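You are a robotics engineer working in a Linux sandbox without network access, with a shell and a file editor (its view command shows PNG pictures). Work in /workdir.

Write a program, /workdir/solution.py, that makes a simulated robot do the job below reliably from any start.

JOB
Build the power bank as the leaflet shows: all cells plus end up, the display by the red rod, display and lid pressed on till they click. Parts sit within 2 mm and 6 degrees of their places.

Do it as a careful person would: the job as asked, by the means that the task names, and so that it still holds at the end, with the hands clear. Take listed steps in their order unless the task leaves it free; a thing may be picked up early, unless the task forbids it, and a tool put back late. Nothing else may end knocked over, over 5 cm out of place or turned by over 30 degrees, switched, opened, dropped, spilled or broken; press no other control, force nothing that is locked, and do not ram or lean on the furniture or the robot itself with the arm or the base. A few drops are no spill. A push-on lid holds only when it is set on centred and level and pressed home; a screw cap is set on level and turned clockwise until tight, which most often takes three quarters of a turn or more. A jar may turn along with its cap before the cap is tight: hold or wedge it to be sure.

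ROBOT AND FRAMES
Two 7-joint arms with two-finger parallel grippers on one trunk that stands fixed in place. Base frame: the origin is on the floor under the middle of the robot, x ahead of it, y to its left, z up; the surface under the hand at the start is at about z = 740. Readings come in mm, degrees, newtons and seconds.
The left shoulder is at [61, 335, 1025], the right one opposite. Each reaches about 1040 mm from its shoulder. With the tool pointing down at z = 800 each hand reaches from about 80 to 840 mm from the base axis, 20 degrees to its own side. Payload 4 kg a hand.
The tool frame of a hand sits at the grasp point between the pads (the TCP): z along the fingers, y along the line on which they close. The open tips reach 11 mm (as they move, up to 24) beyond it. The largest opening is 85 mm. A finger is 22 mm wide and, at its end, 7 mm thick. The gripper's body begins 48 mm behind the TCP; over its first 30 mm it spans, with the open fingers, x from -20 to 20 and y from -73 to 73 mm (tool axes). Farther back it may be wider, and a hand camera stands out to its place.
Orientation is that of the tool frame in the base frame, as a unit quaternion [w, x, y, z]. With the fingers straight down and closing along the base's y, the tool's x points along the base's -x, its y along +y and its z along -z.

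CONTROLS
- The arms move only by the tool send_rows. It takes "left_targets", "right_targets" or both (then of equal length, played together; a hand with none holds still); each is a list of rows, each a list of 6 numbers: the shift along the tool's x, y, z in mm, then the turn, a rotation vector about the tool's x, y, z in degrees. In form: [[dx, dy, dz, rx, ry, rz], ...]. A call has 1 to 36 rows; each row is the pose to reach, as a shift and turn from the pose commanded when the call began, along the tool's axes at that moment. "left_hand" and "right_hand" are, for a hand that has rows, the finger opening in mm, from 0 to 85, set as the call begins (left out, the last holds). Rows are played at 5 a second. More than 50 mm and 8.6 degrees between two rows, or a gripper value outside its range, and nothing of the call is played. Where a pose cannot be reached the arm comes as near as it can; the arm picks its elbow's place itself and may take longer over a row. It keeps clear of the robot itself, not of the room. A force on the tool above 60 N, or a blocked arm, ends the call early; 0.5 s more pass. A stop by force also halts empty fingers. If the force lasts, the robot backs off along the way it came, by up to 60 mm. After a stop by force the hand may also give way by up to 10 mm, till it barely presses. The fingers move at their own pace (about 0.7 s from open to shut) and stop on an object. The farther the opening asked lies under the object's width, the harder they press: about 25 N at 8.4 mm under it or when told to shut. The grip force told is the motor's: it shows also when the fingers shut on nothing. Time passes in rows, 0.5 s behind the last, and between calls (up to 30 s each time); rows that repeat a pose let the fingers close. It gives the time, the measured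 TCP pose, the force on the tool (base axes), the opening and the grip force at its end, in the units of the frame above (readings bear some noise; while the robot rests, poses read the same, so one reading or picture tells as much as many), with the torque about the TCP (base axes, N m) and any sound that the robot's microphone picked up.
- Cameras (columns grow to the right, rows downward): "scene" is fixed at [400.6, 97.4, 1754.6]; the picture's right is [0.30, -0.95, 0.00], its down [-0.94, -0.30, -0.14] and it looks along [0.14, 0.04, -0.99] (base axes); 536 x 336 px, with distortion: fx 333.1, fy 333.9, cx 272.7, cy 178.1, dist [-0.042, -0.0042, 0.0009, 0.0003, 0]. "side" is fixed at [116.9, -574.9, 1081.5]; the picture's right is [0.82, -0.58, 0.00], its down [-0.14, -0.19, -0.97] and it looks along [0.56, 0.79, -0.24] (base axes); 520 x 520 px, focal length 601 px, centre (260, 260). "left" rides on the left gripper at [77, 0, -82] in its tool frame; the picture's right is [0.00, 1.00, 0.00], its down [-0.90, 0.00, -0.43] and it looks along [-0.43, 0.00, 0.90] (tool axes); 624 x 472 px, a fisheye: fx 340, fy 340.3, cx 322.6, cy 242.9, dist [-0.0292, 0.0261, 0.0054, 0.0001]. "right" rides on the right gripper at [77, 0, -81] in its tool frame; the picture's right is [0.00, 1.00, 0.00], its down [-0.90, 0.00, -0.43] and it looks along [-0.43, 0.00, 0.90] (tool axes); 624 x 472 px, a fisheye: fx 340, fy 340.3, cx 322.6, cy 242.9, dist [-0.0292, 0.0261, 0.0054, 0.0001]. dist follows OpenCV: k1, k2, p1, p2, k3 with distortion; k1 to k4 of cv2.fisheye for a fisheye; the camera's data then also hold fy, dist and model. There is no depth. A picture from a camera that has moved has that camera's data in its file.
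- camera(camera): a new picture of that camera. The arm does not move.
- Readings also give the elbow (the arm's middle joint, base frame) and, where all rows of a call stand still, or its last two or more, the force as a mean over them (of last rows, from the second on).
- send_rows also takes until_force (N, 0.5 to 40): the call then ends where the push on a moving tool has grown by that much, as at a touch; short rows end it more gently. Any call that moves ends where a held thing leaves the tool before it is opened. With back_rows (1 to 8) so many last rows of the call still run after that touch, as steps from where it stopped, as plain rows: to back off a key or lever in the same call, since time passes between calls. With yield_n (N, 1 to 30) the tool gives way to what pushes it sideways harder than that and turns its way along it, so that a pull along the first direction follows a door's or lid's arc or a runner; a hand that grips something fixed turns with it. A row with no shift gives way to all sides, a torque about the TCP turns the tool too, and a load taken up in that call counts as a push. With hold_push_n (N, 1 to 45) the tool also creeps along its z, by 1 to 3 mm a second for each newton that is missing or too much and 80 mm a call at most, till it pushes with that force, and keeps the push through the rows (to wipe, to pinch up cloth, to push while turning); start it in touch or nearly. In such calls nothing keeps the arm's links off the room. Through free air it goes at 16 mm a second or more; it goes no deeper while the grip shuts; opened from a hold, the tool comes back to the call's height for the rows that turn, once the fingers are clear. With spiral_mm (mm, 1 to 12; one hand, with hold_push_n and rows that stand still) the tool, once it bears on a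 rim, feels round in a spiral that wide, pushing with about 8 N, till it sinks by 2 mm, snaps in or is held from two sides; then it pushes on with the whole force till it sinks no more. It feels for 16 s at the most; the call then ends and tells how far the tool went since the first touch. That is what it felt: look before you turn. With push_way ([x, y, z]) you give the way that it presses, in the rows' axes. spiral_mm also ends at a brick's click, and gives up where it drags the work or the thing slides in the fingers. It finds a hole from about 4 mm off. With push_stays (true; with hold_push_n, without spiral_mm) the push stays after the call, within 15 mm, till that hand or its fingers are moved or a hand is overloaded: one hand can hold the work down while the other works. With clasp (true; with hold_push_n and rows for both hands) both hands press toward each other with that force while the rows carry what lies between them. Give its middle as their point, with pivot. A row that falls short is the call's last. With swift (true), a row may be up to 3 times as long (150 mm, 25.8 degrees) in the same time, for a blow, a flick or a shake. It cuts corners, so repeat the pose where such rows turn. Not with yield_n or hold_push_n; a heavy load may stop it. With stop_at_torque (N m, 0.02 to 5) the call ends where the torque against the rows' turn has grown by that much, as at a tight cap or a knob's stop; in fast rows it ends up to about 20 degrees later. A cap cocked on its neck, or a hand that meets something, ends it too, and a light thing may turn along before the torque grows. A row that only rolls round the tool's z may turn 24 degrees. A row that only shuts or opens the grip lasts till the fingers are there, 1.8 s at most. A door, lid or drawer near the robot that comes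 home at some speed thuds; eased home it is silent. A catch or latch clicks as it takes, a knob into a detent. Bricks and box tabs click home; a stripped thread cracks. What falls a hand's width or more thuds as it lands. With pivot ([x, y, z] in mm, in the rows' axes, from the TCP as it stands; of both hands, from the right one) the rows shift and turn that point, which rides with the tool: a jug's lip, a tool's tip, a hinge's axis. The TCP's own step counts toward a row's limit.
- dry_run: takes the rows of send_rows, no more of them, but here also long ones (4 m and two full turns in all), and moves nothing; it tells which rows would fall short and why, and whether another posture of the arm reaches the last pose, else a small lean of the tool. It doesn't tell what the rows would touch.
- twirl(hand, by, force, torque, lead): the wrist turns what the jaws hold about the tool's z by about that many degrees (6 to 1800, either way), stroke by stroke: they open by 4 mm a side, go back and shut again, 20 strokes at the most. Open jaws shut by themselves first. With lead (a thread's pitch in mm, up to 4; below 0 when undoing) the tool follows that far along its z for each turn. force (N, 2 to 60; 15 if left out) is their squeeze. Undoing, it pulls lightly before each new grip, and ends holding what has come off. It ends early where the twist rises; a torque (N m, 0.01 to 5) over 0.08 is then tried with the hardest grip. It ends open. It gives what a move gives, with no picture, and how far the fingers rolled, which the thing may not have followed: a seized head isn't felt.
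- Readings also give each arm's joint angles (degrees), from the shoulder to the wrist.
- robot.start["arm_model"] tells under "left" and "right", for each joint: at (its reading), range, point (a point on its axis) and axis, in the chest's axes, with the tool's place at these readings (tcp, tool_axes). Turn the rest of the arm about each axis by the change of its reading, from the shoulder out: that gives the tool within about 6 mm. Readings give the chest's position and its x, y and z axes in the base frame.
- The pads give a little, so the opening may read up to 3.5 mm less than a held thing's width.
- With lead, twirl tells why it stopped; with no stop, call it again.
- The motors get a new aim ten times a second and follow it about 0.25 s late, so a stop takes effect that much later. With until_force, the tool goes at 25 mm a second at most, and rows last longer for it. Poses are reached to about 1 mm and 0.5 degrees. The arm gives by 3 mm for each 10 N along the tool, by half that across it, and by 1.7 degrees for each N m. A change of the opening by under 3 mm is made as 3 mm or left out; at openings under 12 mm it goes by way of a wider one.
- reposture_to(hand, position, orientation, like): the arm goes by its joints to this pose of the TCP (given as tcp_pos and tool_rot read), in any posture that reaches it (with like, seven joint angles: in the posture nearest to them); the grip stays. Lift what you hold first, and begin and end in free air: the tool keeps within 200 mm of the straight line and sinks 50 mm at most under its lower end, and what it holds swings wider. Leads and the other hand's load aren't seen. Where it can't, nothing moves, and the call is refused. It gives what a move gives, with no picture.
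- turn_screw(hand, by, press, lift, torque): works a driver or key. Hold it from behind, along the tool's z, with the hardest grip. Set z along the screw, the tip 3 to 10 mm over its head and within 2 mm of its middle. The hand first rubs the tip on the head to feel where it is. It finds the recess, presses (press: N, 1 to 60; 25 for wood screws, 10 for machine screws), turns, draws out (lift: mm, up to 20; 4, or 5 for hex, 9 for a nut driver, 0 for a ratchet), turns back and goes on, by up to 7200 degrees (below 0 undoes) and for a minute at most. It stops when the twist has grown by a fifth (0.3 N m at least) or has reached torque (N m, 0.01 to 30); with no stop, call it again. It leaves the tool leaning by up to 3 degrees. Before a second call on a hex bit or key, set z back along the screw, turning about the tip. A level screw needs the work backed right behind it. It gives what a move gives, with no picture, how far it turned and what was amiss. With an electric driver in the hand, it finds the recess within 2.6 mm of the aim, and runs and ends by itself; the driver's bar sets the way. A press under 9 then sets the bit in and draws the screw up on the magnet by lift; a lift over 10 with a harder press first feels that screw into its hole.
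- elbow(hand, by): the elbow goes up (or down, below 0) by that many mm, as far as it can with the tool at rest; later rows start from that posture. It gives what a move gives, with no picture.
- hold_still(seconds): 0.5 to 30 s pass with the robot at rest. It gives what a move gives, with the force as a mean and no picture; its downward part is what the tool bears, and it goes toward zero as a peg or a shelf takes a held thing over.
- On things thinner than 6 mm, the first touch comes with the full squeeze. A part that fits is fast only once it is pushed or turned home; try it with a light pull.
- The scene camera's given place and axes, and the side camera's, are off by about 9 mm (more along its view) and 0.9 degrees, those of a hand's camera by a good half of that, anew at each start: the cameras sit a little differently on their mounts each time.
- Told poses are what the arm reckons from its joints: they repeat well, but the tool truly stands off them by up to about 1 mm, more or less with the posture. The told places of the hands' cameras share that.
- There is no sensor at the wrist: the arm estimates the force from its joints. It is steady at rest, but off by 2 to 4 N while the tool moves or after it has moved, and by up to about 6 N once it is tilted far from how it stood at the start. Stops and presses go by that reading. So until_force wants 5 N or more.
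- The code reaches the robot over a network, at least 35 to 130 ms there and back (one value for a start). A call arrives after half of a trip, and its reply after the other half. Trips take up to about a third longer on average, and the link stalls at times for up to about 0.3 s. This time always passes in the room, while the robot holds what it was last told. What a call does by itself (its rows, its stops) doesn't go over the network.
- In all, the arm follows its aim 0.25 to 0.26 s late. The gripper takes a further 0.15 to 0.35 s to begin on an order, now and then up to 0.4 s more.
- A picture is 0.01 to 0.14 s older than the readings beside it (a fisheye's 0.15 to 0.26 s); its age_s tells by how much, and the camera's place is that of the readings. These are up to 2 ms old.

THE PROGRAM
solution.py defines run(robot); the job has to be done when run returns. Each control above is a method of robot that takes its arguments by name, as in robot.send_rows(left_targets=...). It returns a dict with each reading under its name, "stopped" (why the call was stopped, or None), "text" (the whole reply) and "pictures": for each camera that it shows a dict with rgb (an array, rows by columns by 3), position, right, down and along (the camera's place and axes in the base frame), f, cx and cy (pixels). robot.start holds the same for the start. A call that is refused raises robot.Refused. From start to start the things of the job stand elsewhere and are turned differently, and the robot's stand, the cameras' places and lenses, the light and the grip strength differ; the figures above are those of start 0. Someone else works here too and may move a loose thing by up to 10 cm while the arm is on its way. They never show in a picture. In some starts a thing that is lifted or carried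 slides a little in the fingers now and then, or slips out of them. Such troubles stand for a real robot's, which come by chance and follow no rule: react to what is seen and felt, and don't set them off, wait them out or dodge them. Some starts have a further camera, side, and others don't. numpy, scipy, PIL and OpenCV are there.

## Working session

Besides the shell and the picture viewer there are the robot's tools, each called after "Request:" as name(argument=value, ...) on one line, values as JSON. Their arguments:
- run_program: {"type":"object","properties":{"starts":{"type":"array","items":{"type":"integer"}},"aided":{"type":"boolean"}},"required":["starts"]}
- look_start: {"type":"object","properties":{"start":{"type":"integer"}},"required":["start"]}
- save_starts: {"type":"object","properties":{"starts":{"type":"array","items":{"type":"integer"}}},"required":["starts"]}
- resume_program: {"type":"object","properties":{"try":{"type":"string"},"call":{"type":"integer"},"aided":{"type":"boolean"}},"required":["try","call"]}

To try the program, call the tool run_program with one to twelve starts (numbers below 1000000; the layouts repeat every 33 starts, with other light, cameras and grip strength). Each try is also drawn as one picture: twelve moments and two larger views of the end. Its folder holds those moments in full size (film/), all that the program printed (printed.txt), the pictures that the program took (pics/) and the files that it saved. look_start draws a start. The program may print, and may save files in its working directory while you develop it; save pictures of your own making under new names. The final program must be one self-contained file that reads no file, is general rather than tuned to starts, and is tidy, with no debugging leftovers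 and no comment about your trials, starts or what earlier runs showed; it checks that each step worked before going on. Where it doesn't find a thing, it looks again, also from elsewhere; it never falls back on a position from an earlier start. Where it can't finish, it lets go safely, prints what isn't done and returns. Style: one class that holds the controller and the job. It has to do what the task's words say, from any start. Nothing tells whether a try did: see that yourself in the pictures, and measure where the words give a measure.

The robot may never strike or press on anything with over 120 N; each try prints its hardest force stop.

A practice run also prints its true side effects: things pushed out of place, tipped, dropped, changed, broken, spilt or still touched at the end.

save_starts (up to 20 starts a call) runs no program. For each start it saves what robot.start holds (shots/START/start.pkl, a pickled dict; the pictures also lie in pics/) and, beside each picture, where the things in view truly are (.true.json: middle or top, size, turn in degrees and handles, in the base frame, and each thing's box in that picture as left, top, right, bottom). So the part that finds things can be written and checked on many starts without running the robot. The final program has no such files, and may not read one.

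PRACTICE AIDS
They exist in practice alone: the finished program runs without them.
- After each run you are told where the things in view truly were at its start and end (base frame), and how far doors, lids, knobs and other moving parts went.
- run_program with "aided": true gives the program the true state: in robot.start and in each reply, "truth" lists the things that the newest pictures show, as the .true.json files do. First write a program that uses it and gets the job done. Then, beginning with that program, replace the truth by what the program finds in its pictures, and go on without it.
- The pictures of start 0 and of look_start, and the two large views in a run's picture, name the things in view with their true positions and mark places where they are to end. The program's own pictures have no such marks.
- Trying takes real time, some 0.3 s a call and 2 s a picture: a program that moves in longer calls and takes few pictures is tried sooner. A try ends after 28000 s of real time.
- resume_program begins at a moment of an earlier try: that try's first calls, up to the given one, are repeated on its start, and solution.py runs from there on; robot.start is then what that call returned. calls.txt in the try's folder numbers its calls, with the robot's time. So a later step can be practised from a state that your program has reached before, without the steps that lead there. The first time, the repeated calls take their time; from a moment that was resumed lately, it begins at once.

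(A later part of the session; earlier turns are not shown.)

```bash
cd /workdir; ls; ls src tools runs | head -120; cat src/p1_base.py
```

```text
pics
runs
shots
solution.py
src
start0
tools
view
runs:
004_start0
005_start0
006_start0
007_start0
007_start1
007_start7
008_start0
009_start0
010_start0
011_start0
012_start0
013_start0
014_start0
015_start0
016_start1
016_start8
017_start1
017_start10
017_start13
017_start2
017_start22
017_start26
017_start29
017_start3
017_start32
017_start7
017_start8
017_start9

src:
dev_base.py
dev_m1.py
dev_r.py
dev_s.py
p1_base.py
p1b_search.py
p2_parts.py
p3_ctl.py

tools:
base.py
cal2.py
cam.py
efit.py
ex1.py
ex2.py
ex3.py
ex4.py
kin.py
lay.py
lay2.py
leaf.py
lg.sh
lib.py
m_cal.py
m_jig.py
m_ortho.py
m_parts.py
m_res.py
mk.sh
mont.py
mounts.pkl
t.py
"""Builds the power bank of the leaflet, part by part, guided by the hand cameras.

Poses are 4 x 4 matrices in mm. A part's frame has its origin in the middle of its
underside, z up and +x toward the end that belongs at the red rod.
"""
import itertools
from types import SimpleNamespace

import cv2
import numpy as np
from numpy.linalg import inv, norm
from scipy.optimize import least_squares
from scipy.spatial.transform import Rotation


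# ---------------------------------------------------------------- poses

def frame(xyz=(0, 0, 0), yaw=0.0, pitch=0.0, roll=0.0):
    pose = np.eye(4)
    pose[:3, :3] = Rotation.from_euler("ZYX", [yaw, pitch, roll], degrees=True).as_matrix()
    pose[:3, 3] = xyz
    return pose


def shift(x=0.0, y=0.0, z=0.0):
    pose = np.eye(4)
    pose[:3, 3] = x, y, z
    return pose


def from_row(row):
    """Pose of a shift and a rotation vector in degrees."""
    pose = shift(*row[:3])
    pose[:3, :3] = cv2.Rodrigues(np.radians(np.asarray(row[3:], float)))[0]
    return pose


def to_row(pose):
    return np.r_[pose[:3, 3], Rotation.from_matrix(pose[:3, :3]).as_rotvec(degrees=True)]


def apply(pose, points):
    return np.asarray(points, float) @ pose[:3, :3].T + pose[:3, 3]


def heading(pose):
    """Direction of a frame's x axis seen from above, robust to any lean of that axis."""
    return np.degrees(np.arctan2(-pose[0, 1], pose[1, 1]))


def lean(pose):
    return np.degrees(np.arccos(np.clip(abs(pose[2, 2]), 0, 1)))


def wrap(angle):
    return (angle + 180) % 360 - 180


def pointing(xyz, yaw, tilt=0.0, roll=0.0):
    """Tool pose with the camera looking toward yaw and the fingers tilted that way."""
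    return frame(xyz, yaw, -tilt, roll) @ np.diag([-1.0, 1.0, -1.0, 1.0])


# ---------------------------------------------------------------- the gripper

MOUNT = frame((77, 0, -81.5), pitch=-25.5) @ frame(yaw=90)
WRIST = 309.5
REACH = 722
BENCH = 740


def tip_length(opening):
    """How far the finger tips stand beyond the TCP."""
    return -33 + np.sqrt(57.5 ** 2 - (opening / 2 - 5.7) ** 2)


def finger_boxes(opening):
    """Boxes (low corner, high corner) round both fingers, in the tool frame."""
    half, tip = opening / 2, tip_length(opening)
    boxes = []
    for width, thick, back, front in ((11, 7.5, 5, 0), (11, 14, 38, 5), (20, 32, 58, 38)):
        boxes.append(((-width, half, tip - back), (width, half + thick, tip - front)))
        boxes.append(((-width, -half - thick, tip - back), (width, -half, tip - front)))
    return np.array(boxes, float)


BODY_BOXES = np.array([((-20, -73, -85), (20, 73, -48)), ((-45, -45, -200), (45, 45, -78)),
                       ((45, -25, -115), (102, 25, -66))], float)


# ---------------------------------------------------------------- shapes

def slab(x, half_x, half_y, radius, low, high, edges):
    """A prism with rounded corners. Letters of edges: t top outline, b bottom outline,
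    s upright silhouette, h rim of a hole, o hides what lies behind it."""
    return SimpleNamespace(x=x, half=np.array([half_x, half_y], float), radius=radius,
                           low=low, high=high, edges=edges)


def disc(x, radius, low, high, edges):
    return slab(x, radius, radius, radius, low, high, edges)


def outline(prism, spacing=1.5):
    """Points and outward normals round a prism, seen from above."""
    straight = prism.half - prism.radius
    count = max(2, int(np.ceil(2 * prism.radius / spacing)))
    points, normals = [], []
    for quarter, signs in enumerate(((1, 1), (-1, 1), (-1, -1), (1, -1))):
        angles = np.pi / 2 * (quarter + (np.arange(count) + 0.5) / count)
        arc = np.c_[np.cos(angles), np.sin(angles)]
        along = quarter % 2
        steps = int(2 * straight[along] / spacing)
        normal = np.eye(2)[1 - along] * signs[1 - along]
        side = np.tile(normal * prism.half, (steps, 1))
        side[:, along] = straight[along] * (2 * (np.arange(steps) + 0.5) / max(steps, 1) - 1)
        points += [straight * signs + prism.radius * arc, side]
        normals += [arc, np.tile(normal, (steps, 1))]
    return np.vstack(points) + (prism.x, 0), np.vstack(normals)


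def shape(*prisms):
    """Samples the level edges of the prisms once."""
    rows = []
    for index, prism in enumerate(prisms):
        points, normals = outline(prism)
        for letter, z, up in (("t", prism.high, 1), ("h", prism.high, 1), ("b", prism.low, -1)):
            if letter in prism.edges:
                rows.append(np.c_[points, np.full(len(points), z), normals,
                                  np.tile([up, letter != "h", index], (len(points), 1))])
    rows = np.vstack(rows)
    return SimpleNamespace(prisms=prisms, points=rows[:, :3], normals=rows[:, 3:5],
                           up=rows[:, 5], solid=rows[:, 6] > 0, owner=rows[:, 7])


def box_of(prism):
    return np.array([(prism.x - prism.half[0], -prism.half[1], prism.low),
                     (prism.x + prism.half[0], prism.half[1], prism.high)])


def hidden(points, eye, box):
    """Which of the points the box hides from the eye."""
    way = eye - points
    way[np.abs(way) < 1e-9] = 1e-9
    first, second = (box[0] - points) / way, (box[1] - points) / way
    enter, leave = np.minimum(first, second).max(1), np.maximum(first, second).min(1)
    return (enter < leave) & (leave > 0) & (enter < 1)


def visible_edges(model, eye):
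    """Points, tangents and prism numbers of the edges that an eye in the part's frame sees."""
    facing = np.sum(model.normals * (eye[:2] - model.points[:, :2]), 1) > 0
    seen = (facing & model.solid) | (model.up * (eye[2] - model.points[:, 2]) > 0)
    points, owners = [model.points[seen]], [model.owner[seen]]
    tangents = [np.c_[-model.normals[seen, 1], model.normals[seen, 0], np.zeros(seen.sum())]]
    for index, prism in enumerate(model.prisms):
        if "s" not in prism.edges:
            continue
        heights = np.arange(prism.low + 0.75, prism.high, 1.5)
        for sx, sy, side in itertools.product((1, -1), repeat=3):
            centre = (prism.half - prism.radius) * (sx, sy) + (prism.x, 0)
            dx, dy = eye[:2] - centre
            ratio = prism.radius / max(np.hypot(dx, dy), 1e-6)
            angle = np.arctan2(dy, dx) + side * np.arccos(min(ratio, 1))
            normal = np.array([np.cos(angle), np.sin(angle)])
            if ratio < 1 and normal[0] * sx > 0 and normal[1] * sy > 0:
                points.append(np.c_[np.tile(centre + prism.radius * normal, (len(heights), 1)), heights])
                tangents.append(np.tile([0, 0, 1.0], (len(heights), 1)))
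                owners.append(np.full(len(heights), index))
    points, tangents, owners = np.vstack(points), np.vstack(tangents), np.concatenate(owners)
    seen = np.ones(len(points), bool)
    for index, prism in enumerate(model.prisms):
        if "o" in prism.edges:
            seen &= (owners == index) | ~hidden(points, eye, box_of(prism) + [[0.15], [-0.15]])
    return points[seen], tangents[seen], owners[seen]


# ---------------------------------------------------------------- edge fitting

def project(view, points):
    """Pixels of points in the camera's frame (a fisheye)."""
    fx, fy, cx, cy, k1, k2, k3, k4 = view.lens
    radius = np.hypot(points[..., 0], points[..., 1]) + 1e-9
    angle = np.arctan2(radius, points[..., 2])
    square = angle * angle
    scale = angle * (1 + square * (k1 + square * (k2 + square * (k3 + square * k4)))) / radius
    return np.stack([fx * points[..., 0] * scale + cx, fy * points[..., 1] * scale + cy], -1)


def in_sight(view, points, blockers=()):
    """Which base-frame points lie in the picture, clear of the hand and of (pose, box) blockers."""
    pixels = project(view, apply(inv(view.camera), points))
    rows, columns = view.image.shape[:2]
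    seen = ((pixels > 6) & (pixels < (columns - 7, rows - 7))).all(1)
    hand = [(view.tool, box + [[-1.2], [1.2]]) for box in (*finger_boxes(view.opening), *BODY_BOXES[:2])]
    for pose, box in (*hand, *blockers):
        back = inv(pose)
        seen[seen] = ~hidden(apply(back, points[seen]), apply(back, view.camera[:3, 3]), box)
    return seen


def nearest_edge(image, pixels, normals, reach):
    """Offset along each normal to the likeliest edge within reach, and that edge's contrast."""
    steps = np.arange(-reach - 1, reach + 1.01, 0.5)
    across = normals[:, ::-1] * (-1, 1)
    profile = 0
    for side in (-1, 0, 1):
        at = ((pixels + side * across)[:, None] + steps[:, None] * normals[:, None]).astype(np.float32)
        profile = profile + cv2.remap(image, at, None, cv2.INTER_CUBIC, borderMode=cv2.BORDER_REPLICATE) / 3
    slope, steps = norm(profile[:, 2:] - profile[:, :-2], axis=2), steps[2:-2]
    before, middle, after = slope[:, :-2], slope[:, 1:-1], slope[:, 2:]
    merit = ((middle >= before) & (middle > after)) * np.sqrt(middle) * np.exp(-(steps / reach) ** 2)
    best = np.arange(len(pixels)), merit.argmax(1)
    bend = np.minimum(before[best] - 2 * middle[best] + after[best], -1e-6)
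    offsets = steps[best[1]] + 0.5 * np.clip(0.5 * (before[best] - after[best]) / bend, -0.5, 0.5)
    return offsets, np.where(merit[best] > 0, middle[best], 0)


def match(view, model, pose, reach, blockers):
    """Pairs the model's visible edge points with edges in the picture."""
    to_camera = inv(view.camera) @ pose
    points, tangents, owners = visible_edges(model, inv(to_camera)[:3, 3])
    seen = in_sight(view, apply(pose, points), (*view.blockers, *blockers))
    if seen.sum() < 4:
        return None
    points, tangents = points[seen], tangents[seen]
    pixels = project(view, apply(to_camera, points))
    along = project(view, apply(to_camera, points + 0.1 * tangents)) - pixels
    normals = along[:, ::-1] * (1, -1) / (norm(along, axis=1, keepdims=True) + 1e-12)
    offsets, contrast = nearest_edge(view.image, pixels, normals, reach)
    pull = np.stack([np.sum((project(view, apply(to_camera, points + 0.01 * axis)) - pixels) * normals, 1)
                     for axis in np.eye(3)], 1) / 0.01
    return SimpleNamespace(view=view, points=points, owners=owners[seen], pixels=pixels, normals=normals,
                           offsets=offsets, contrast=contrast, weights=np.clip(contrast / 25, 0, 1) ** 2,
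                           jacobian=np.c_[pull, np.radians(np.cross(points, pull))])


def fit(views, model, guess, spread, reaches=(6, 4, 3, 2, 2), blockers=()):
    """Draws a model onto the edges in the views.

    spread tells how far the guess may be off, as a row in the part's frame. The result has
    the pose and its score: the share of visible edge points that lie on an edge.
    """
    pose, stiffness = guess, 1 / np.square(np.asarray(spread, float))
    for reach in reaches:
        matches = [m for m in (match(view, model, pose, reach, blockers) for view in views) if m]
        if not matches:
            return SimpleNamespace(pose=guess, score=0.0, matches=[])
        jacobian, offsets, weights, contrast = (
            np.concatenate([getattr(m, name) for m in matches])
            for name in ("jacobian", "offsets", "weights", "contrast"))
        strayed, step = to_row(inv(guess) @ pose), np.zeros(6)
        for scale in reach / np.array([2, 3, 5, 6]):
            trust = weights / (1 + ((offsets - jacobian @ step) / scale) ** 2) ** 2
            step = np.linalg.solve(jacobian.T @ (jacobian * trust[:, None]) + np.diag(stiffness),
                                   jacobian.T @ (trust * offsets) - stiffness * strayed)
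        pose = pose @ from_row(step)
    on_edge = np.exp(-((offsets - jacobian @ step) / 0.8) ** 2) * np.clip(contrast / 12, 0, 1)
    return SimpleNamespace(pose=pose, score=on_edge.mean(), matches=matches)
```

```bash
cd /workdir; cat src/p1b_search.py src/p2_parts.py src/p3_ctl.py
```

```text
# ---------------------------------------------------------------- searching from above

def tint(colours):
    """Red and blue against green, as shares of the brightness."""
    return (colours[..., ::2] - colours[..., 1:2]) / (colours.sum(-1, keepdims=True) + 30)


def overhead(views, centre, half, step):
    """The views laid onto the level of centre and blended: edge directions and tint for each cell."""
    xs, ys = (centre[k] + step * np.arange(-int(half[k] / step), int(half[k] / step) + 1) for k in (0, 1))
    grid = np.stack(np.broadcast_arrays(xs[None], ys[:, None], centre[2]), -1)
    total, weights = 0, 0
    for view in views:
        coarse = grid[::4, ::4]
        rays = view.camera[:3, 3] - coarse
        weight = np.clip(rays[..., 2] / norm(rays, axis=-1) - 0.55, 0, 1) ** 2
        weight *= in_sight(view, coarse.reshape(-1, 3), view.blockers).reshape(weight.shape)
        if not weight.any():
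            continue
        weight = cv2.resize(cv2.erode(weight, np.ones((3, 3))), grid.shape[1::-1])[..., None]
        pixels = project(view, apply(inv(view.camera), grid)).astype(np.float32)
        colours = cv2.remap(cv2.GaussianBlur(view.image, (0, 0), 0.45 * step), pixels, None, cv2.INTER_LINEAR)
        dx, dy = (cv2.Sobel(np.log(colours + 25), cv2.CV_32F, k, 1 - k) / 8 for k in (1, 0))
        direction = np.stack([dx * dx - dy * dy, 2 * dx * dy], -1).sum(2)
        direction /= (dx * dx + dy * dy).sum(2, keepdims=True) + 0.06 ** 2
        total, weights = total + weight * np.dstack([direction, tint(colours)]), weights + weight
    blend = np.zeros((len(ys), len(xs), 4)) + total / (weights + 1e-3)
    return SimpleNamespace(grid=grid, step=step, maps=cv2.GaussianBlur(blend.astype(np.float32), (0, 0), 0.7))


def scan(plan, points, normals, yaws):
    """How well an outline fits the plan's edges at each cell, at its best yaw, and that yaw."""
    size = int(norm(points, axis=1).max() / plan.step) + 2
    padded = np.pad(plan.maps[..., :2], ((size, size), (size, size), (0, 0)))
    best, best_yaw = np.full(plan.grid.shape[:2], -1.0), np.zeros(plan.grid.shape[:2])
    for yaw in yaws:
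        turn = frame(yaw=yaw)[:2, :2]
        cells = np.rint(points @ turn.T / plan.step).astype(int) + size
        angles = 2 * (np.arctan2(normals[:, 1], normals[:, 0]) + np.radians(yaw))
        kernel = np.zeros((2 * size + 1, 2 * size + 1, 2), np.float32)
        np.add.at(kernel, (cells[:, 1], cells[:, 0]), np.c_[np.cos(angles), np.sin(angles)] / len(points))
        score = cv2.matchTemplate(padded, kernel, cv2.TM_CCORR)
        best_yaw[score > best] = yaw
        best = np.maximum(best, score)
    return best, best_yaw


def peaks(plan, score, yaws, count, apart):
    """The best places of a scan that lie apart, as (score, pose)."""
    score, found = score.copy(), []
    for _ in range(count):
        cell = np.unravel_index(score.argmax(), score.shape)
        found.append((score[cell], frame(plan.grid[cell], yaws[cell])))
        cv2.circle(score, (int(cell[1]), int(cell[0])), int(apart / plan.step), -1, -1)
    return found


def colour_at(views, points):
    """Median colour of base-frame points in the views that show them."""
    samples = [np.empty((0, 3))]
    for view in views:
        shown = points[in_sight(view, points, view.blockers)]
        columns, rows = np.rint(project(view, apply(inv(view.camera), shown))).astype(int).T
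        samples.append(view.image[rows, columns])
    samples = np.vstack(samples)
    return np.median(samples, 0) if len(samples) else np.zeros(3)


# ---------------------------------------------------------------- the parts

ROD = 65.5
BORES = 20.8 * np.arange(-2.5, 3)


def rod_holes(z):
    return [disc(x, 2.1, 0, z, "h") for x in (-ROD, ROD)]


JIG_FRAME = [slab(0, 83, 24.6, 2.5, -10, 0, "t"), slab(0, 73.1, 14.6, 0.2, -5, 0, "h")]
RODS = [disc(x, 1.55, 4, 82, "s") for x in (-ROD, ROD)]
JIG = shape(*JIG_FRAME, *RODS)
SHAPES = {
    "spring board": shape(slab(0, 70, 11, 7.4, 0, 1.6, "t"), *rod_holes(1.6),
                          *[disc(x, 6.4, 0, 1.6, "h") for x in BORES]),
    "grey holder": shape(slab(0, 70.5, 12, 7.6, 0, 18, "tbs"), *rod_holes(18),
                         *[disc(x, 9.5, 0, 18, "h") for x in BORES]),
    "cell": shape(disc(0, 9.1, 0, 65, "tbs"), disc(0, 7.4, 0, 65, "h")),
    "white holder": shape(slab(0, 70.5, 12, 7.55, 0, 12, "tbs"), *rod_holes(12),
                          *[disc(x, 4.5, 0, 12, "h") for x in BORES]),
    "control board": shape(slab(0, 70, 11, 7.4, 0, 1.6, "t"), *rod_holes(1.6),
                           slab(-44, 7.4, 3.7, 0.2, 1.6, 13.3, "to"), slab(-22, 7.4, 3.7, 0.2, 1.6, 13.3, "to"),
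                           slab(12, 4.5, 4.5, 0.2, 1.6, 5.2, "to"), slab(42, 13, 5.9, 0.2, 1.6, 5.1, "tbo")),
    "display": shape(slab(0, 15, 8, 0.3, 0, 8, "tbs")),
    "button": shape(disc(0, 6, 1.5, 10.5, "tso"), disc(0, 7.3, 0, 1.5, "b")),
    "sleeve": shape(slab(0, 73, 14.6, 10, 0, 88, "tbs"), slab(0, 71.5, 13.1, 8.5, 0, 88, "h")),
    "lid": shape(slab(0, 73, 14.55, 10.2, 6.5, 9, "tbo"), slab(-44, 8, 4.2, 0.2, 0, 9, "h"),
                 slab(-22, 8, 4.2, 0.2, 0, 9, "h"), disc(12, 6.8, 0, 9, "h"), slab(42, 15.8, 8.6, 0.2, 0, 9, "h")),
}


class PowerBankBuilder:
    """The controller and the job."""

    def __init__(self, robot):
        self.robot = robot
        self.reading = robot.start
        self.shoulder = {hand: np.add(robot.start["arm_model"][hand]["point"][1], robot.start["chest position"])
                         for hand in ("left", "right")}
        self.aim = {hand: self.measured(hand) for hand in self.shoulder}
        self.doubt = {hand: np.full(6, 1.0) for hand in self.shoulder}
        self.mount = {hand: MOUNT for hand in self.shoulder}
        self.load = {hand: None for hand in self.shoulder}

    # ------------------------------------------------------------ moving

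    def measured(self, hand):
        w, x, y, z = self.reading[hand + "_tool_rot"]
        pose = shift(*self.reading[hand + "_tcp_pos"])
        pose[:3, :3] = Rotation.from_quat([x, y, z, w]).as_matrix()
        return pose

    def opening(self, hand):
        return self.reading[hand + "_opening"]

    def unwound(self, hand, tool):
        """The tool's heading, counted so that turning between two of them stays in the wrist's range."""
        dx, dy, _ = apply(tool, (0, 0, -WRIST)) - self.shoulder[hand]
        azimuth = np.degrees(np.arctan2(dy, dx))
        return azimuth + (heading(tool) - azimuth) % 360

    def stretch(self, hand, tool):
        """Distance from the shoulder to the wrist."""
        return norm(apply(tool, (0, 0, -WRIST)) - self.shoulder[hand])

    def within_reach(self, hand, tool, pivot=None):
        """The pose, leant about the pivot (else the TCP) no more than the arm's length asks."""
        pivot = tool[:3, 3] if pivot is None else pivot
        axis = np.cross(tool[:3, 2], pivot - self.shoulder[hand])
        nudge = shift(*pivot) @ from_row(np.r_[0, 0, 0, 0.5 * axis / norm(axis)]) @ shift(*-pivot)
        for _ in range(90):
            if self.stretch(hand, tool) > REACH:
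                tool = nudge @ tool
        return tool

    def between(self, hand, start, goal, step):
        """Poses from start to goal, a row apart."""
        first, last = self.unwound(hand, start), self.unwound(hand, goal)
        upright = frame(yaw=-first) @ start
        swing = to_row(frame(yaw=-last) @ goal @ inv(upright)) * (0, 0, 0, 1, 1, 1)
        way = goal[:3, 3] - start[:3, 3]
        count = int(max(1, np.ceil(norm(way) / step), np.ceil(np.hypot(last - first, norm(swing)) / 8)))
        poses = []
        for share in np.arange(1, count + 1) / count:
            pose = frame(yaw=first + share * (last - first)) @ from_row(share * swing) @ upright
            pose[:3, 3] = start[:3, 3] + share * way
            poses.append(pose)
        return poses

    def move(self, hand, *goals, step=45, rest=1, grip=None, **options):
        """Takes the tool through the goals; tells whether it got there without being stopped."""
        path = [self.aim[hand]]
        for goal in goals:
            path += self.between(hand, path[-1], goal, step)
        path = path[1:] + path[-1:] * rest
        if grip is not None:
            options[hand + "_hand"] = float(grip)
        while path:
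            count = 36 if "until_force" in options else 20
            stretch, path = path[:count], path[count:]
            back = inv(self.aim[hand])
            options[hand + "_targets"] = [to_row(back @ pose).tolist() for pose in stretch]
            self.reading = self.robot.send_rows(**options)
            self.follow(hand, stretch[-1])
            if self.reading["stopped"]:
                return False
        return norm(self.measured(hand)[:3, 3] - goals[-1][:3, 3]) < 4 if goals else True

    def follow(self, hand, goal):
        """Keeps track of the pose that the arm was last told, from which the next rows count."""
        error = to_row(inv(goal) @ self.measured(hand))
        if self.reading["stopped"]:
            self.aim[hand], self.doubt[hand] = self.measured(hand), np.full(6, 1.0)
            return
        travel = norm(goal[:3, 3] - self.aim[hand][:3, 3])
        if travel > 2:
            doubt = self.doubt[hand] + np.repeat([(travel / 300) ** 2, 0.01], 3)
            gain = doubt / (doubt + 1)
            self.doubt[hand] = gain
            goal = goal @ from_row(gain * error)
        self.aim[hand] = goal

    # ------------------------------------------------------------ seeing

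    def look(self, hand):
        self.reading = self.robot.hold_still(seconds=0.5)
        picture = self.robot.camera(camera=hand)["pictures"][hand]
        left, _, right = np.linalg.svd(np.array([picture["right"], picture["down"], picture["along"]]).T)
        tool = shift(*self.reading[hand + "_tcp_pos"])
        tool[:3, :3] = left @ right @ MOUNT[:3, :3].T
        return SimpleNamespace(
            hand=hand, tool=tool, camera=tool @ self.mount[hand], opening=self.opening(hand), blockers=[],
            lens=[picture["f"], picture["fy"], picture["cx"], picture["cy"], *picture["dist"]],
            image=cv2.GaussianBlur(picture["rgb"].astype(np.float32), (0, 0), 0.6))

    def view_from(self, hand, spot, yaw, tilt=0.0, distance=150):
        """Takes a picture of a spot from above it."""
        tool = pointing(spot, yaw, tilt) @ shift(-35, 0, -distance)
        self.move(hand, self.within_reach(hand, tool, spot), grip=85)
        return self.look(hand)

    def jig_in(self, view, near, half):
        """The jig as one view shows it, or None."""
        plan = overhead([view], near, half, 2)
        top = shape(*JIG_FRAME)
        for _, pose in peaks(plan, *scan(plan, top.points[:, :2], top.normals, range(0, 180, 3)), 3, 30):
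            found = fit([view], top, pose, (8, 8, 15, 1.5, 1.5, 3), (6, 4, 3, 2, 2))
            found = fit([view], JIG, found.pose, (3, 3, 5, 1.5, 1.5, 1), (4, 3, 2, 2))
            reds = [tint(colour_at([view], apply(found.pose, [(x, 0, z) for z in range(10, 70, 3)])))[0]
                    for x in (ROD, -ROD)]
            if found.score > 0.5 and abs(reds[0] - reds[1]) > 0.06:
                found.site = found.pose @ frame(yaw=0 if reds[0] > reds[1] else 180)
                return found
        return None

    def find_jig(self):
        """Looks over the bench until the jig shows."""
        for hand, x, y in (("left", 600, 150), ("left", 600, 330), ("right", 600, -100), ("right", 600, -300),
                           ("left", 450, 200), ("right", 450, -200)):
            self.use(hand)
            spot = np.array([x, y, BENCH + 17.0])
            found = self.jig_in(self.view_from(hand, spot, 180, distance=220), spot, (200, 280))
            if found:
                return frame(found.site[:3, 3], heading(found.site))
        raise RuntimeError("the jig was not found")

    def calibrate(self, hand, jig):
        """Finds how the hand's camera sits on its mount, from views of the jig; gives the jig's pose."""
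        self.use(hand)
        stations = [(180, -15), (120, -15), (90, 15), (180, 15), (250, 15), (270, -15)]
        views = [self.view_from(hand, jig[:3, 3], yaw, tilt) for yaw, tilt in stations]
        sightings = [found for found in (self.jig_in(view, jig[:3, 3], (130, 130)) for view in views) if found]
        if len(sightings) < 4:
            raise RuntimeError(f"the {hand} camera could not be calibrated")
        for found in sightings:
            found.flip = frame(yaw=180 * (found.pose[:3, 0] @ jig[:3, 0] < 0))

        def misfit(unknown):
            errors = [unknown * np.r_[[0.1] * 3, [1] * 3, [0.01] * 3, 20, 20, 0.1]]
            for found in sightings:
                pairs = found.matches[0]
                camera = pairs.view.tool @ MOUNT @ from_row(unknown[:6])
                points = apply(inv(camera) @ jig @ from_row(unknown[6:]) @ found.flip, pairs.points)
                error = np.sum((project(pairs.view, points) - pairs.pixels) * pairs.normals, 1) - pairs.offsets
                errors.append(error * np.sqrt(pairs.weights))
            return np.concatenate(errors)

        unknown = least_squares(misfit, np.zeros(12), loss="soft_l1").x
        unknown = least_squares(misfit, unknown, loss="cauchy", f_scale=0.5).x
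        self.mount[hand] = MOUNT @ from_row(unknown[:6])
        return jig @ from_row(unknown[6:])

    def use(self, hand):
        """Gets the other hand out of the way."""
        other = "right" if hand == "left" else "left"
        parked = pointing((330, 1.25 * self.shoulder[other][1], BENCH + 260), 180)
        if norm(self.aim[other][:3, 3] - parked[:3, 3]) > 10:
            self.move(other, parked, rest=0)

    def survey(self, hand):
        """Pictures of the hand's half of the mat."""
        self.use(hand)
        side = np.sign(self.shoulder[hand][1])
        views = []
        for dx, dy in ((115, 100), (115, 300), (-95, 300), (-95, 100)):
            views.append(self.view_from(hand, self.jig[:3, 3] + (dx, side * dy, 0), 180, distance=205))
        return views
```

```bash
cd /workdir; cat src/dev_base.py src/dev_s.py tools/lib.py tools/mk.sh tools/lg.sh tools/cal2.py tools/lay2.py; cat src/dev_m1.py
```

```text
import pickle, time
np.set_printoptions(precision=2, suppress=True, linewidth=200)
NAMES = {'green spring board': 'spring board', 'tall grey cell holder': 'grey holder', 'purple cell': 'cell', 'white cell holder': 'white holder',
         'blue control board': 'control board', 'charge display': 'display', 'orange button': 'button', 'aluminium sleeve': 'sleeve', 'black port lid': 'lid', 'black end cap': 'cap'}
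LOG = open('log.txt', 'w')
def log(*a): print(*a, file=LOG, flush=True)
def show(p): return np.r_[p[:3, 3], Rotation.from_matrix(p[:3, :3]).as_euler('ZYX', degrees=True)]
class Dev(PowerBankBuilder):
    n = 0
    def look(s, h):
        v = super().look(h); d = dict(vars(v)); d['image'] = v.image.astype(np.float16); pickle.dump(d, open(f'v{s.n:02d}.pkl', 'wb')); s.n += 1; return v
    def move(s, h, *g, **k):
        ok = super().move(h, *g, **k); r = s.reading
        log('  mv', h, show(s.measured(h))[:3], 'err', to_row(inv(g[-1] if g else s.aim[h]) @ s.measured(h)), r['stopped'], r[h + '_joint angles'], ok)
        return ok
    def jig_in(s, *a):
        t = time.process_time(); f = super().jig_in(*a); log('jig_in', f and (show(f.site), round(f.score, 2)), round(time.process_time() - t, 1)); return f
def run(robot):
    d = Dev(robot)
    j = d.find_jig(); log('first', d.n)
    d.jig = jl = d.calibrate('left', j); log('JL', show(jl), to_row(inv(MOUNT) @ d.mount['left']))
    n0 = d.n; d.survey('left')
    jr = d.calibrate('right', jl); log('JR', show(jr), to_row(inv(MOUNT) @ d.mount['right']))
    n1 = d.n; d.survey('right')
    pickle.dump(dict(jl=jl, jr=jr, mount=d.mount, survey=list(range(n0, n0 + 4)) + list(range(n1, n1 + 4))), open('meta.pkl', 'wb'))
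import sys,pickle,glob,os,time;sys.path.insert(0,'/workdir/tools')
src=''.join(open(f).read() for f in sorted(glob.glob('/workdir/src/p[0-9]*.py'),key=lambda f:f.replace('_',' ')))
exec(src)
np.set_printoptions(precision=2,suppress=True,linewidth=200)
from mont import grid,gam
def show(p): return np.r_[p[:3, 3], Rotation.from_matrix(p[:3, :3]).as_euler('ZYX', degrees=True)]
def lv(run,n):
    d=glob.glob(f'/workdir/runs/{run}*')[0]
    v=SimpleNamespace(**pickle.load(open(f'{d}/v{n:02d}.pkl','rb')));v.image=v.image.astype(np.float32);return v
def rgb(v): return gam(np.clip(v.image,0,255),.7)
def crop(v,X,r,size=400,fits=()):
    c=project(v,apply(inv(v.camera),X));s=size/(2*r)
    A=np.array([[s,0,size/2-s*c[0]],[0,s,size/2-s*c[1]]])
    im=cv2.warpAffine(rgb(v),A,(size,size),flags=cv2.INTER_CUBIC)
    for f in fits:
        for m in f.matches:
            if m.view is v:
                for u,o,g in zip(m.pixels,m.offsets,m.contrast):
                    q=A@np.r_[u,1];cv2.circle(im,(int(round(q[0])),int(round(q[1]))),1,(0,255,0) if abs(o)<.7 and g>8 else (255,0,0),0)
    return im
cd /workdir/src; cat p1_base.py p1b_search.py p2_parts.py p3_ctl.py dev_base.py "$@" > ../solution.py; python3 -c "import ast;ast.parse(open('/workdir/solution.py').read())"; date
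cat /workdir/runs/$1*/log.txt | sed 's/stopped in row.*got/STOP/' | awk '/  mv/{if($0~/STOP|stopped/)print; else {split($0,a," F "); F=a[2]}; next} /press z/{print $0, F; next}1' | cut -c1-${2:-300} | grep -v "  view"
from lib import *
B=PowerBankBuilder.__new__(PowerBankBuilder)
def solve(sightings,jig):
        for found in sightings:
            found.flip = frame(yaw=180 * (found.pose[:3, 0] @ jig[:3, 0] < 0))
        def misfit(unknown):
            errors = [unknown * np.r_[[0.1] * 3, [1] * 3, [0.01] * 3, 20, 20, 0.1]]
            for found in sightings:
                pairs = found.matches[0]
                camera = pairs.view.tool @ MOUNT @ from_row(unknown[:6])
                points = apply(inv(camera) @ jig @ from_row(unknown[6:]) @ found.flip, pairs.points)
                error = np.sum((project(pairs.view, points) - pairs.pixels) * pairs.normals, 1) - pairs.offsets
                errors.append(error * np.sqrt(pairs.weights))
            return np.concatenate(errors)
        unknown = least_squares(misfit, np.zeros(12), loss="soft_l1").x
        r = least_squares(misfit, unknown, loss="cauchy", f_scale=0.5);unknown=r.x
        return unknown,np.median(np.abs(r.fun)),r.nfev
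if __name__=='__main__':
  for s in (13,22,29,3,26,10):
    run=f'017_start{s}/';M=pickle.load(open(f'/workdir/runs/{run}meta.pkl','rb'))
    J=frame((round(M['jl'][0,3],-1),round(M['jl'][1,3],-1),756.5),-90)
    for h,idx in (('left',[1,2,3,4,5,6,7,10,0]),('right',[11,12,13,14,15,16,17,20])):
        V=[lv(run,i) for i in idx]
        for v in V: v.camera=v.tool@MOUNT
        S=[B.jig_in(v,J[:3,3],(130,130)) for v in V]
        print(s,h,[round(float(f.score),2) if f else 0 for f in S])
        for sub in (S[:6],S):
            u,m,n=solve([f for f in sub if f],J);print('    ',u,round(m,2),n)
import sys,pickle
sys.path.insert(0,'/workdir/tools')
from lay import things
for s in list(range(35))+[66]:
    T=things(s)
    b=[t for t in T if t['name']=='green job board'][0]
    c=[t for t in T if t['name']=='black end cap'][0]
    ox,oy=c['centre'][:2]
    def f(t): return f"({t['centre'][0]:.0f},{t['centre'][1]:.0f},{t['centre'][2]:.0f} y{t['yaw']:.0f}"+(f" T{t['tilt']}" if t['tilt'] else '')+")"
    nm={'aluminium sleeve':'SL','black port lid':'LID','blue control board':'BLU','charge display':'DSP','green spring board':'GRN','orange button':'BTN','tall grey cell holder':'GRY','white cell holder':'WHT'}
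    print(s,'cap',f(c),' '.join(nm[t['name']]+f(t) for t in T if t['name'] in nm))
    print('      cells',' '.join(f(t) for t in T if t['name']=='purple cell'), [t['name'] for t in T if t['name'] not in nm and t['name'] not in('purple cell','green job board','black end cap')])
M0 = dict(left=[5.8, -5.12, 5.66, .33, .58, -.17], right=[2., 2.71, -3.53, -1., .13, .21])
HOLD = {'spring board': (0, -3, 22), 'grey holder': (0, 6, 24), 'cell': (0, 45, 18.2), 'white holder': (0, 2, 24), 'control board': (-33, 3.5, 7.4),
        'display': (0, 1.5, 16), 'button': (0, 3, 12), 'sleeve': (0, 63, 29.2), 'lid': (0, 4, 29)}
class Dev(PowerBankBuilder):
    n = 0
    def look(s, h):
        v = super().look(h); pickle.dump(vars(v), open(f'v{s.n:02d}.pkl', 'wb')); log('  view', s.n); s.n += 1; return v
    def move(s, h, *g, **k):
        g = [s.within_reach(h, p) for p in g]; ok = super().move(h, *g, **k); r = s.reading
        log('  mv', h, show(s.measured(h))[:3], 'err', to_row(inv(g[-1] if g else s.aim[h]) @ s.measured(h)), r['stopped'], 'F', r[h + '_wrist_force'], r[h + '_torque'], 'o', r[h + '_opening'], r[h + '_grip_force'], {k: v for k, v in r.items() if 'sound' in k or 'heard' in k} or '')
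        if r['stopped'] is None and g and norm(s.measured(h)[:3, 3] - g[-1][:3, 3]) > 14 and 'until_force' not in k: raise RuntimeError('short')
        if r.get('heard'): log('  HEARD', r['heard'])
        return ok
    def up(s, h, z): p = s.aim[h].copy(); p[2, 3] = z; return p
    def pick(s, kind, pose, h, flip=0, tilt=0):
        x, z, w = HOLD[kind]; g = pointing((x, 0, z), flip, tilt) @ shift(z=-tip_length(w))
        hov = shift(z=70) @ pose @ g
        s.move(h, s.up(h, 950), shift(z=950 - hov[2, 3]) @ hov, hov, grip=85)
        f = fit([s.look(h)], SHAPES[kind], pose, (3, 3, .5, .2, .2, 2)); log(kind, 'seen', show(f.pose), f.score)
        p = f.pose @ g
        s.move(h, shift(z=25) @ p, grip=w + 14); s.move(h, p, step=12)
        s.move(h, grip=0, rest=2)
        s.move(h, shift(z=20) @ p, step=10); s.move(h, s.up(h, 960))
        return inv(g)
    def inhand(s, v, kind, held):
        f = fit([v], SHAPES[kind], v.tool @ held, (2, 2, 2, 2, 3, 1), reaches=(8, 6, 4, 3, 2, 2)); new = inv(v.tool) @ f.pose
        log(kind, 'in hand', to_row(inv(held) @ new), f.score); return new
    def over(s, kind, h, held, z, side=30, x=0):
        s.move(h, shift(z=960 - 757) @ s.jig @ shift(x=x) @ inv(held), s.jig @ shift(x, side, z) @ inv(held))
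        v = s.look(h); held = s.inhand(v, kind, held)
        b = [(v.tool @ held, box_of(SHAPES[kind].prisms[0]) + [[-1], [1]])]
        f = fit([v], JIG, s.jig, (2, 2, .5, .1, .1, .5), blockers=b); log('jig', show(f.pose), f.score)
        return held, f.pose
    def thread(s, kind, h, held, seat, off=(0, 0)):
        held, jig = s.over(kind, h, held, 92)
        at = lambda z: jig @ shift(*off, z) @ inv(held)
        s.move(h, at(87)); s.move(h, at(80), step=1.5, until_force=6)
        s.inhand(s.look(h), kind, held)
        s.move(h, at(seat), step=1, until_force=6)
        log('part z', (inv(jig) @ s.measured(h) @ held)[2, 3])
        s.inhand(s.look(h), kind, held)
        s.move(h, grip=HOLD[kind][2] + 12, rest=2); s.move(h, s.up(h, 930))
        s.move(h, grip=85); v = s.look(h)
        f = fit([v], SHAPES[kind], jig @ shift(z=seat), (1, 1, 4, 1, 1, 1), reaches=(8, 6, 4, 3, 2, 2)); log(kind, 'placed', to_row(inv(jig) @ f.pose), f.score); s.blue = f.pose
    def cell(s, xy, x, h='left', off=(0, 0)):
        held = s.pick('cell', frame((*xy, 746), 180), h)
        held = held @ frame(yaw=180)
        s.move(h, shift(z=940 - 757 - 65) @ s.jig @ shift(x=x) @ inv(held), s.jig @ shift(x, 25, 80) @ inv(held))
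        v = s.look(h)
        f = fit([v], SHAPES['cell'], v.tool @ held, (1.5, .5, 1, .5, 2, .01), reaches=(8, 6, 4, 3, 2, 2)); new = inv(v.tool) @ f.pose
        log('cell in hand', to_row(inv(held) @ new), f.score); held = new
        b = [(v.tool @ held, box_of(SHAPES['cell'].prisms[0]) + [[-1], [1]])]
        f = fit([v], SHAPES['grey holder'], s.jig @ shift(z=5.9), (1, 1, .3, .1, .1, .5), blockers=b); log('grey', to_row(inv(s.jig) @ f.pose), f.score)
        at = lambda z: f.pose @ shift(x + off[0], off[1], z) @ inv(held)
        s.move(h, at(75), at(22)); s.move(h, at(12), step=1.5, until_force=6); log('z', (inv(f.pose) @ s.measured(h) @ held)[:3, 3])
        s.move(h, at(0), step=1.5, until_force=6); log('z', (inv(f.pose) @ s.measured(h) @ held)[:3, 3])
        s.move(h, grip=30, rest=2); s.move(h, s.up(h, 930))
    def put(s, kind, h, held, x, z, y=0):
        s.move(h, shift(z=960 - 757) @ s.jig @ shift(x=x) @ inv(held), s.jig @ shift(x, 30, 105) @ inv(held))
        v = s.look(h); held = s.inhand(v, kind, held)
        f = fit([v], SHAPES['control board'], s.blue, (1, 1, .5, .3, .3, .5)); log('blue', to_row(inv(s.jig) @ f.pose), f.score)
        at = lambda z: f.pose @ shift(x, y, z) @ inv(held)
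        s.move(h, at(25), at(12)); s.move(h, at(z), step=1, until_force=5); log('z', (inv(f.pose) @ s.measured(h) @ held)[:3, 3])
        s.inhand(s.look(h), kind, held)
        s.move(h, grip=HOLD[kind][2] + 10, rest=2); s.move(h, s.up(h, 900))
        v = s.look(h); g = fit([v], SHAPES[kind], f.pose @ shift(x, y, 5), (1, 1, 3, 1, 1, 1)); log(kind, 'placed', to_row(inv(f.pose) @ g.pose), g.score)
        return f.pose
    def press(s, h, pose, yaw, force, z=25):
        at = lambda z: pose @ pointing((0, 0, z), yaw) @ shift(z=-tip_length(0))
        s.move(h, at(z), grip=0, rest=3); s.move(h, at(4))
        for F in force:
            s.move(h, shift(z=-34) @ s.aim[h], step=1, rest=0, until_force=F)
            log('   push', F, (inv(pose) @ s.measured(h) @ shift(z=tip_length(0)))[:3, 3], s.reading[h + '_wrist_force'], s.reading.get('heard'))
        s.move(h, at(30))
    def truth(s):
        for t in s.robot.camera(camera='left')['truth']:
            if abs(t['centre'][0] - 570) < 30 and t['centre'][2] > 780 and t['name'] != 'purple cell': log('   T', t['name'], t['centre'], t['size'], t['yaw'], t['tilt'])
def setup(robot):
    robot.start.setdefault('arm_model', {h: dict(point=[0, [60, 335 * k, 0]]) for h, k in (('left', 1), ('right', -1))})
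    d = Dev(robot); d.jig = frame((570, 130, 757), -90)
    for h in M0: d.mount[h] = MOUNT @ from_row(M0[h])
    return d
PARK = dict(left=pointing((350, 420, 1000), 180), right=pointing((350, -380, 1000), 180))
```

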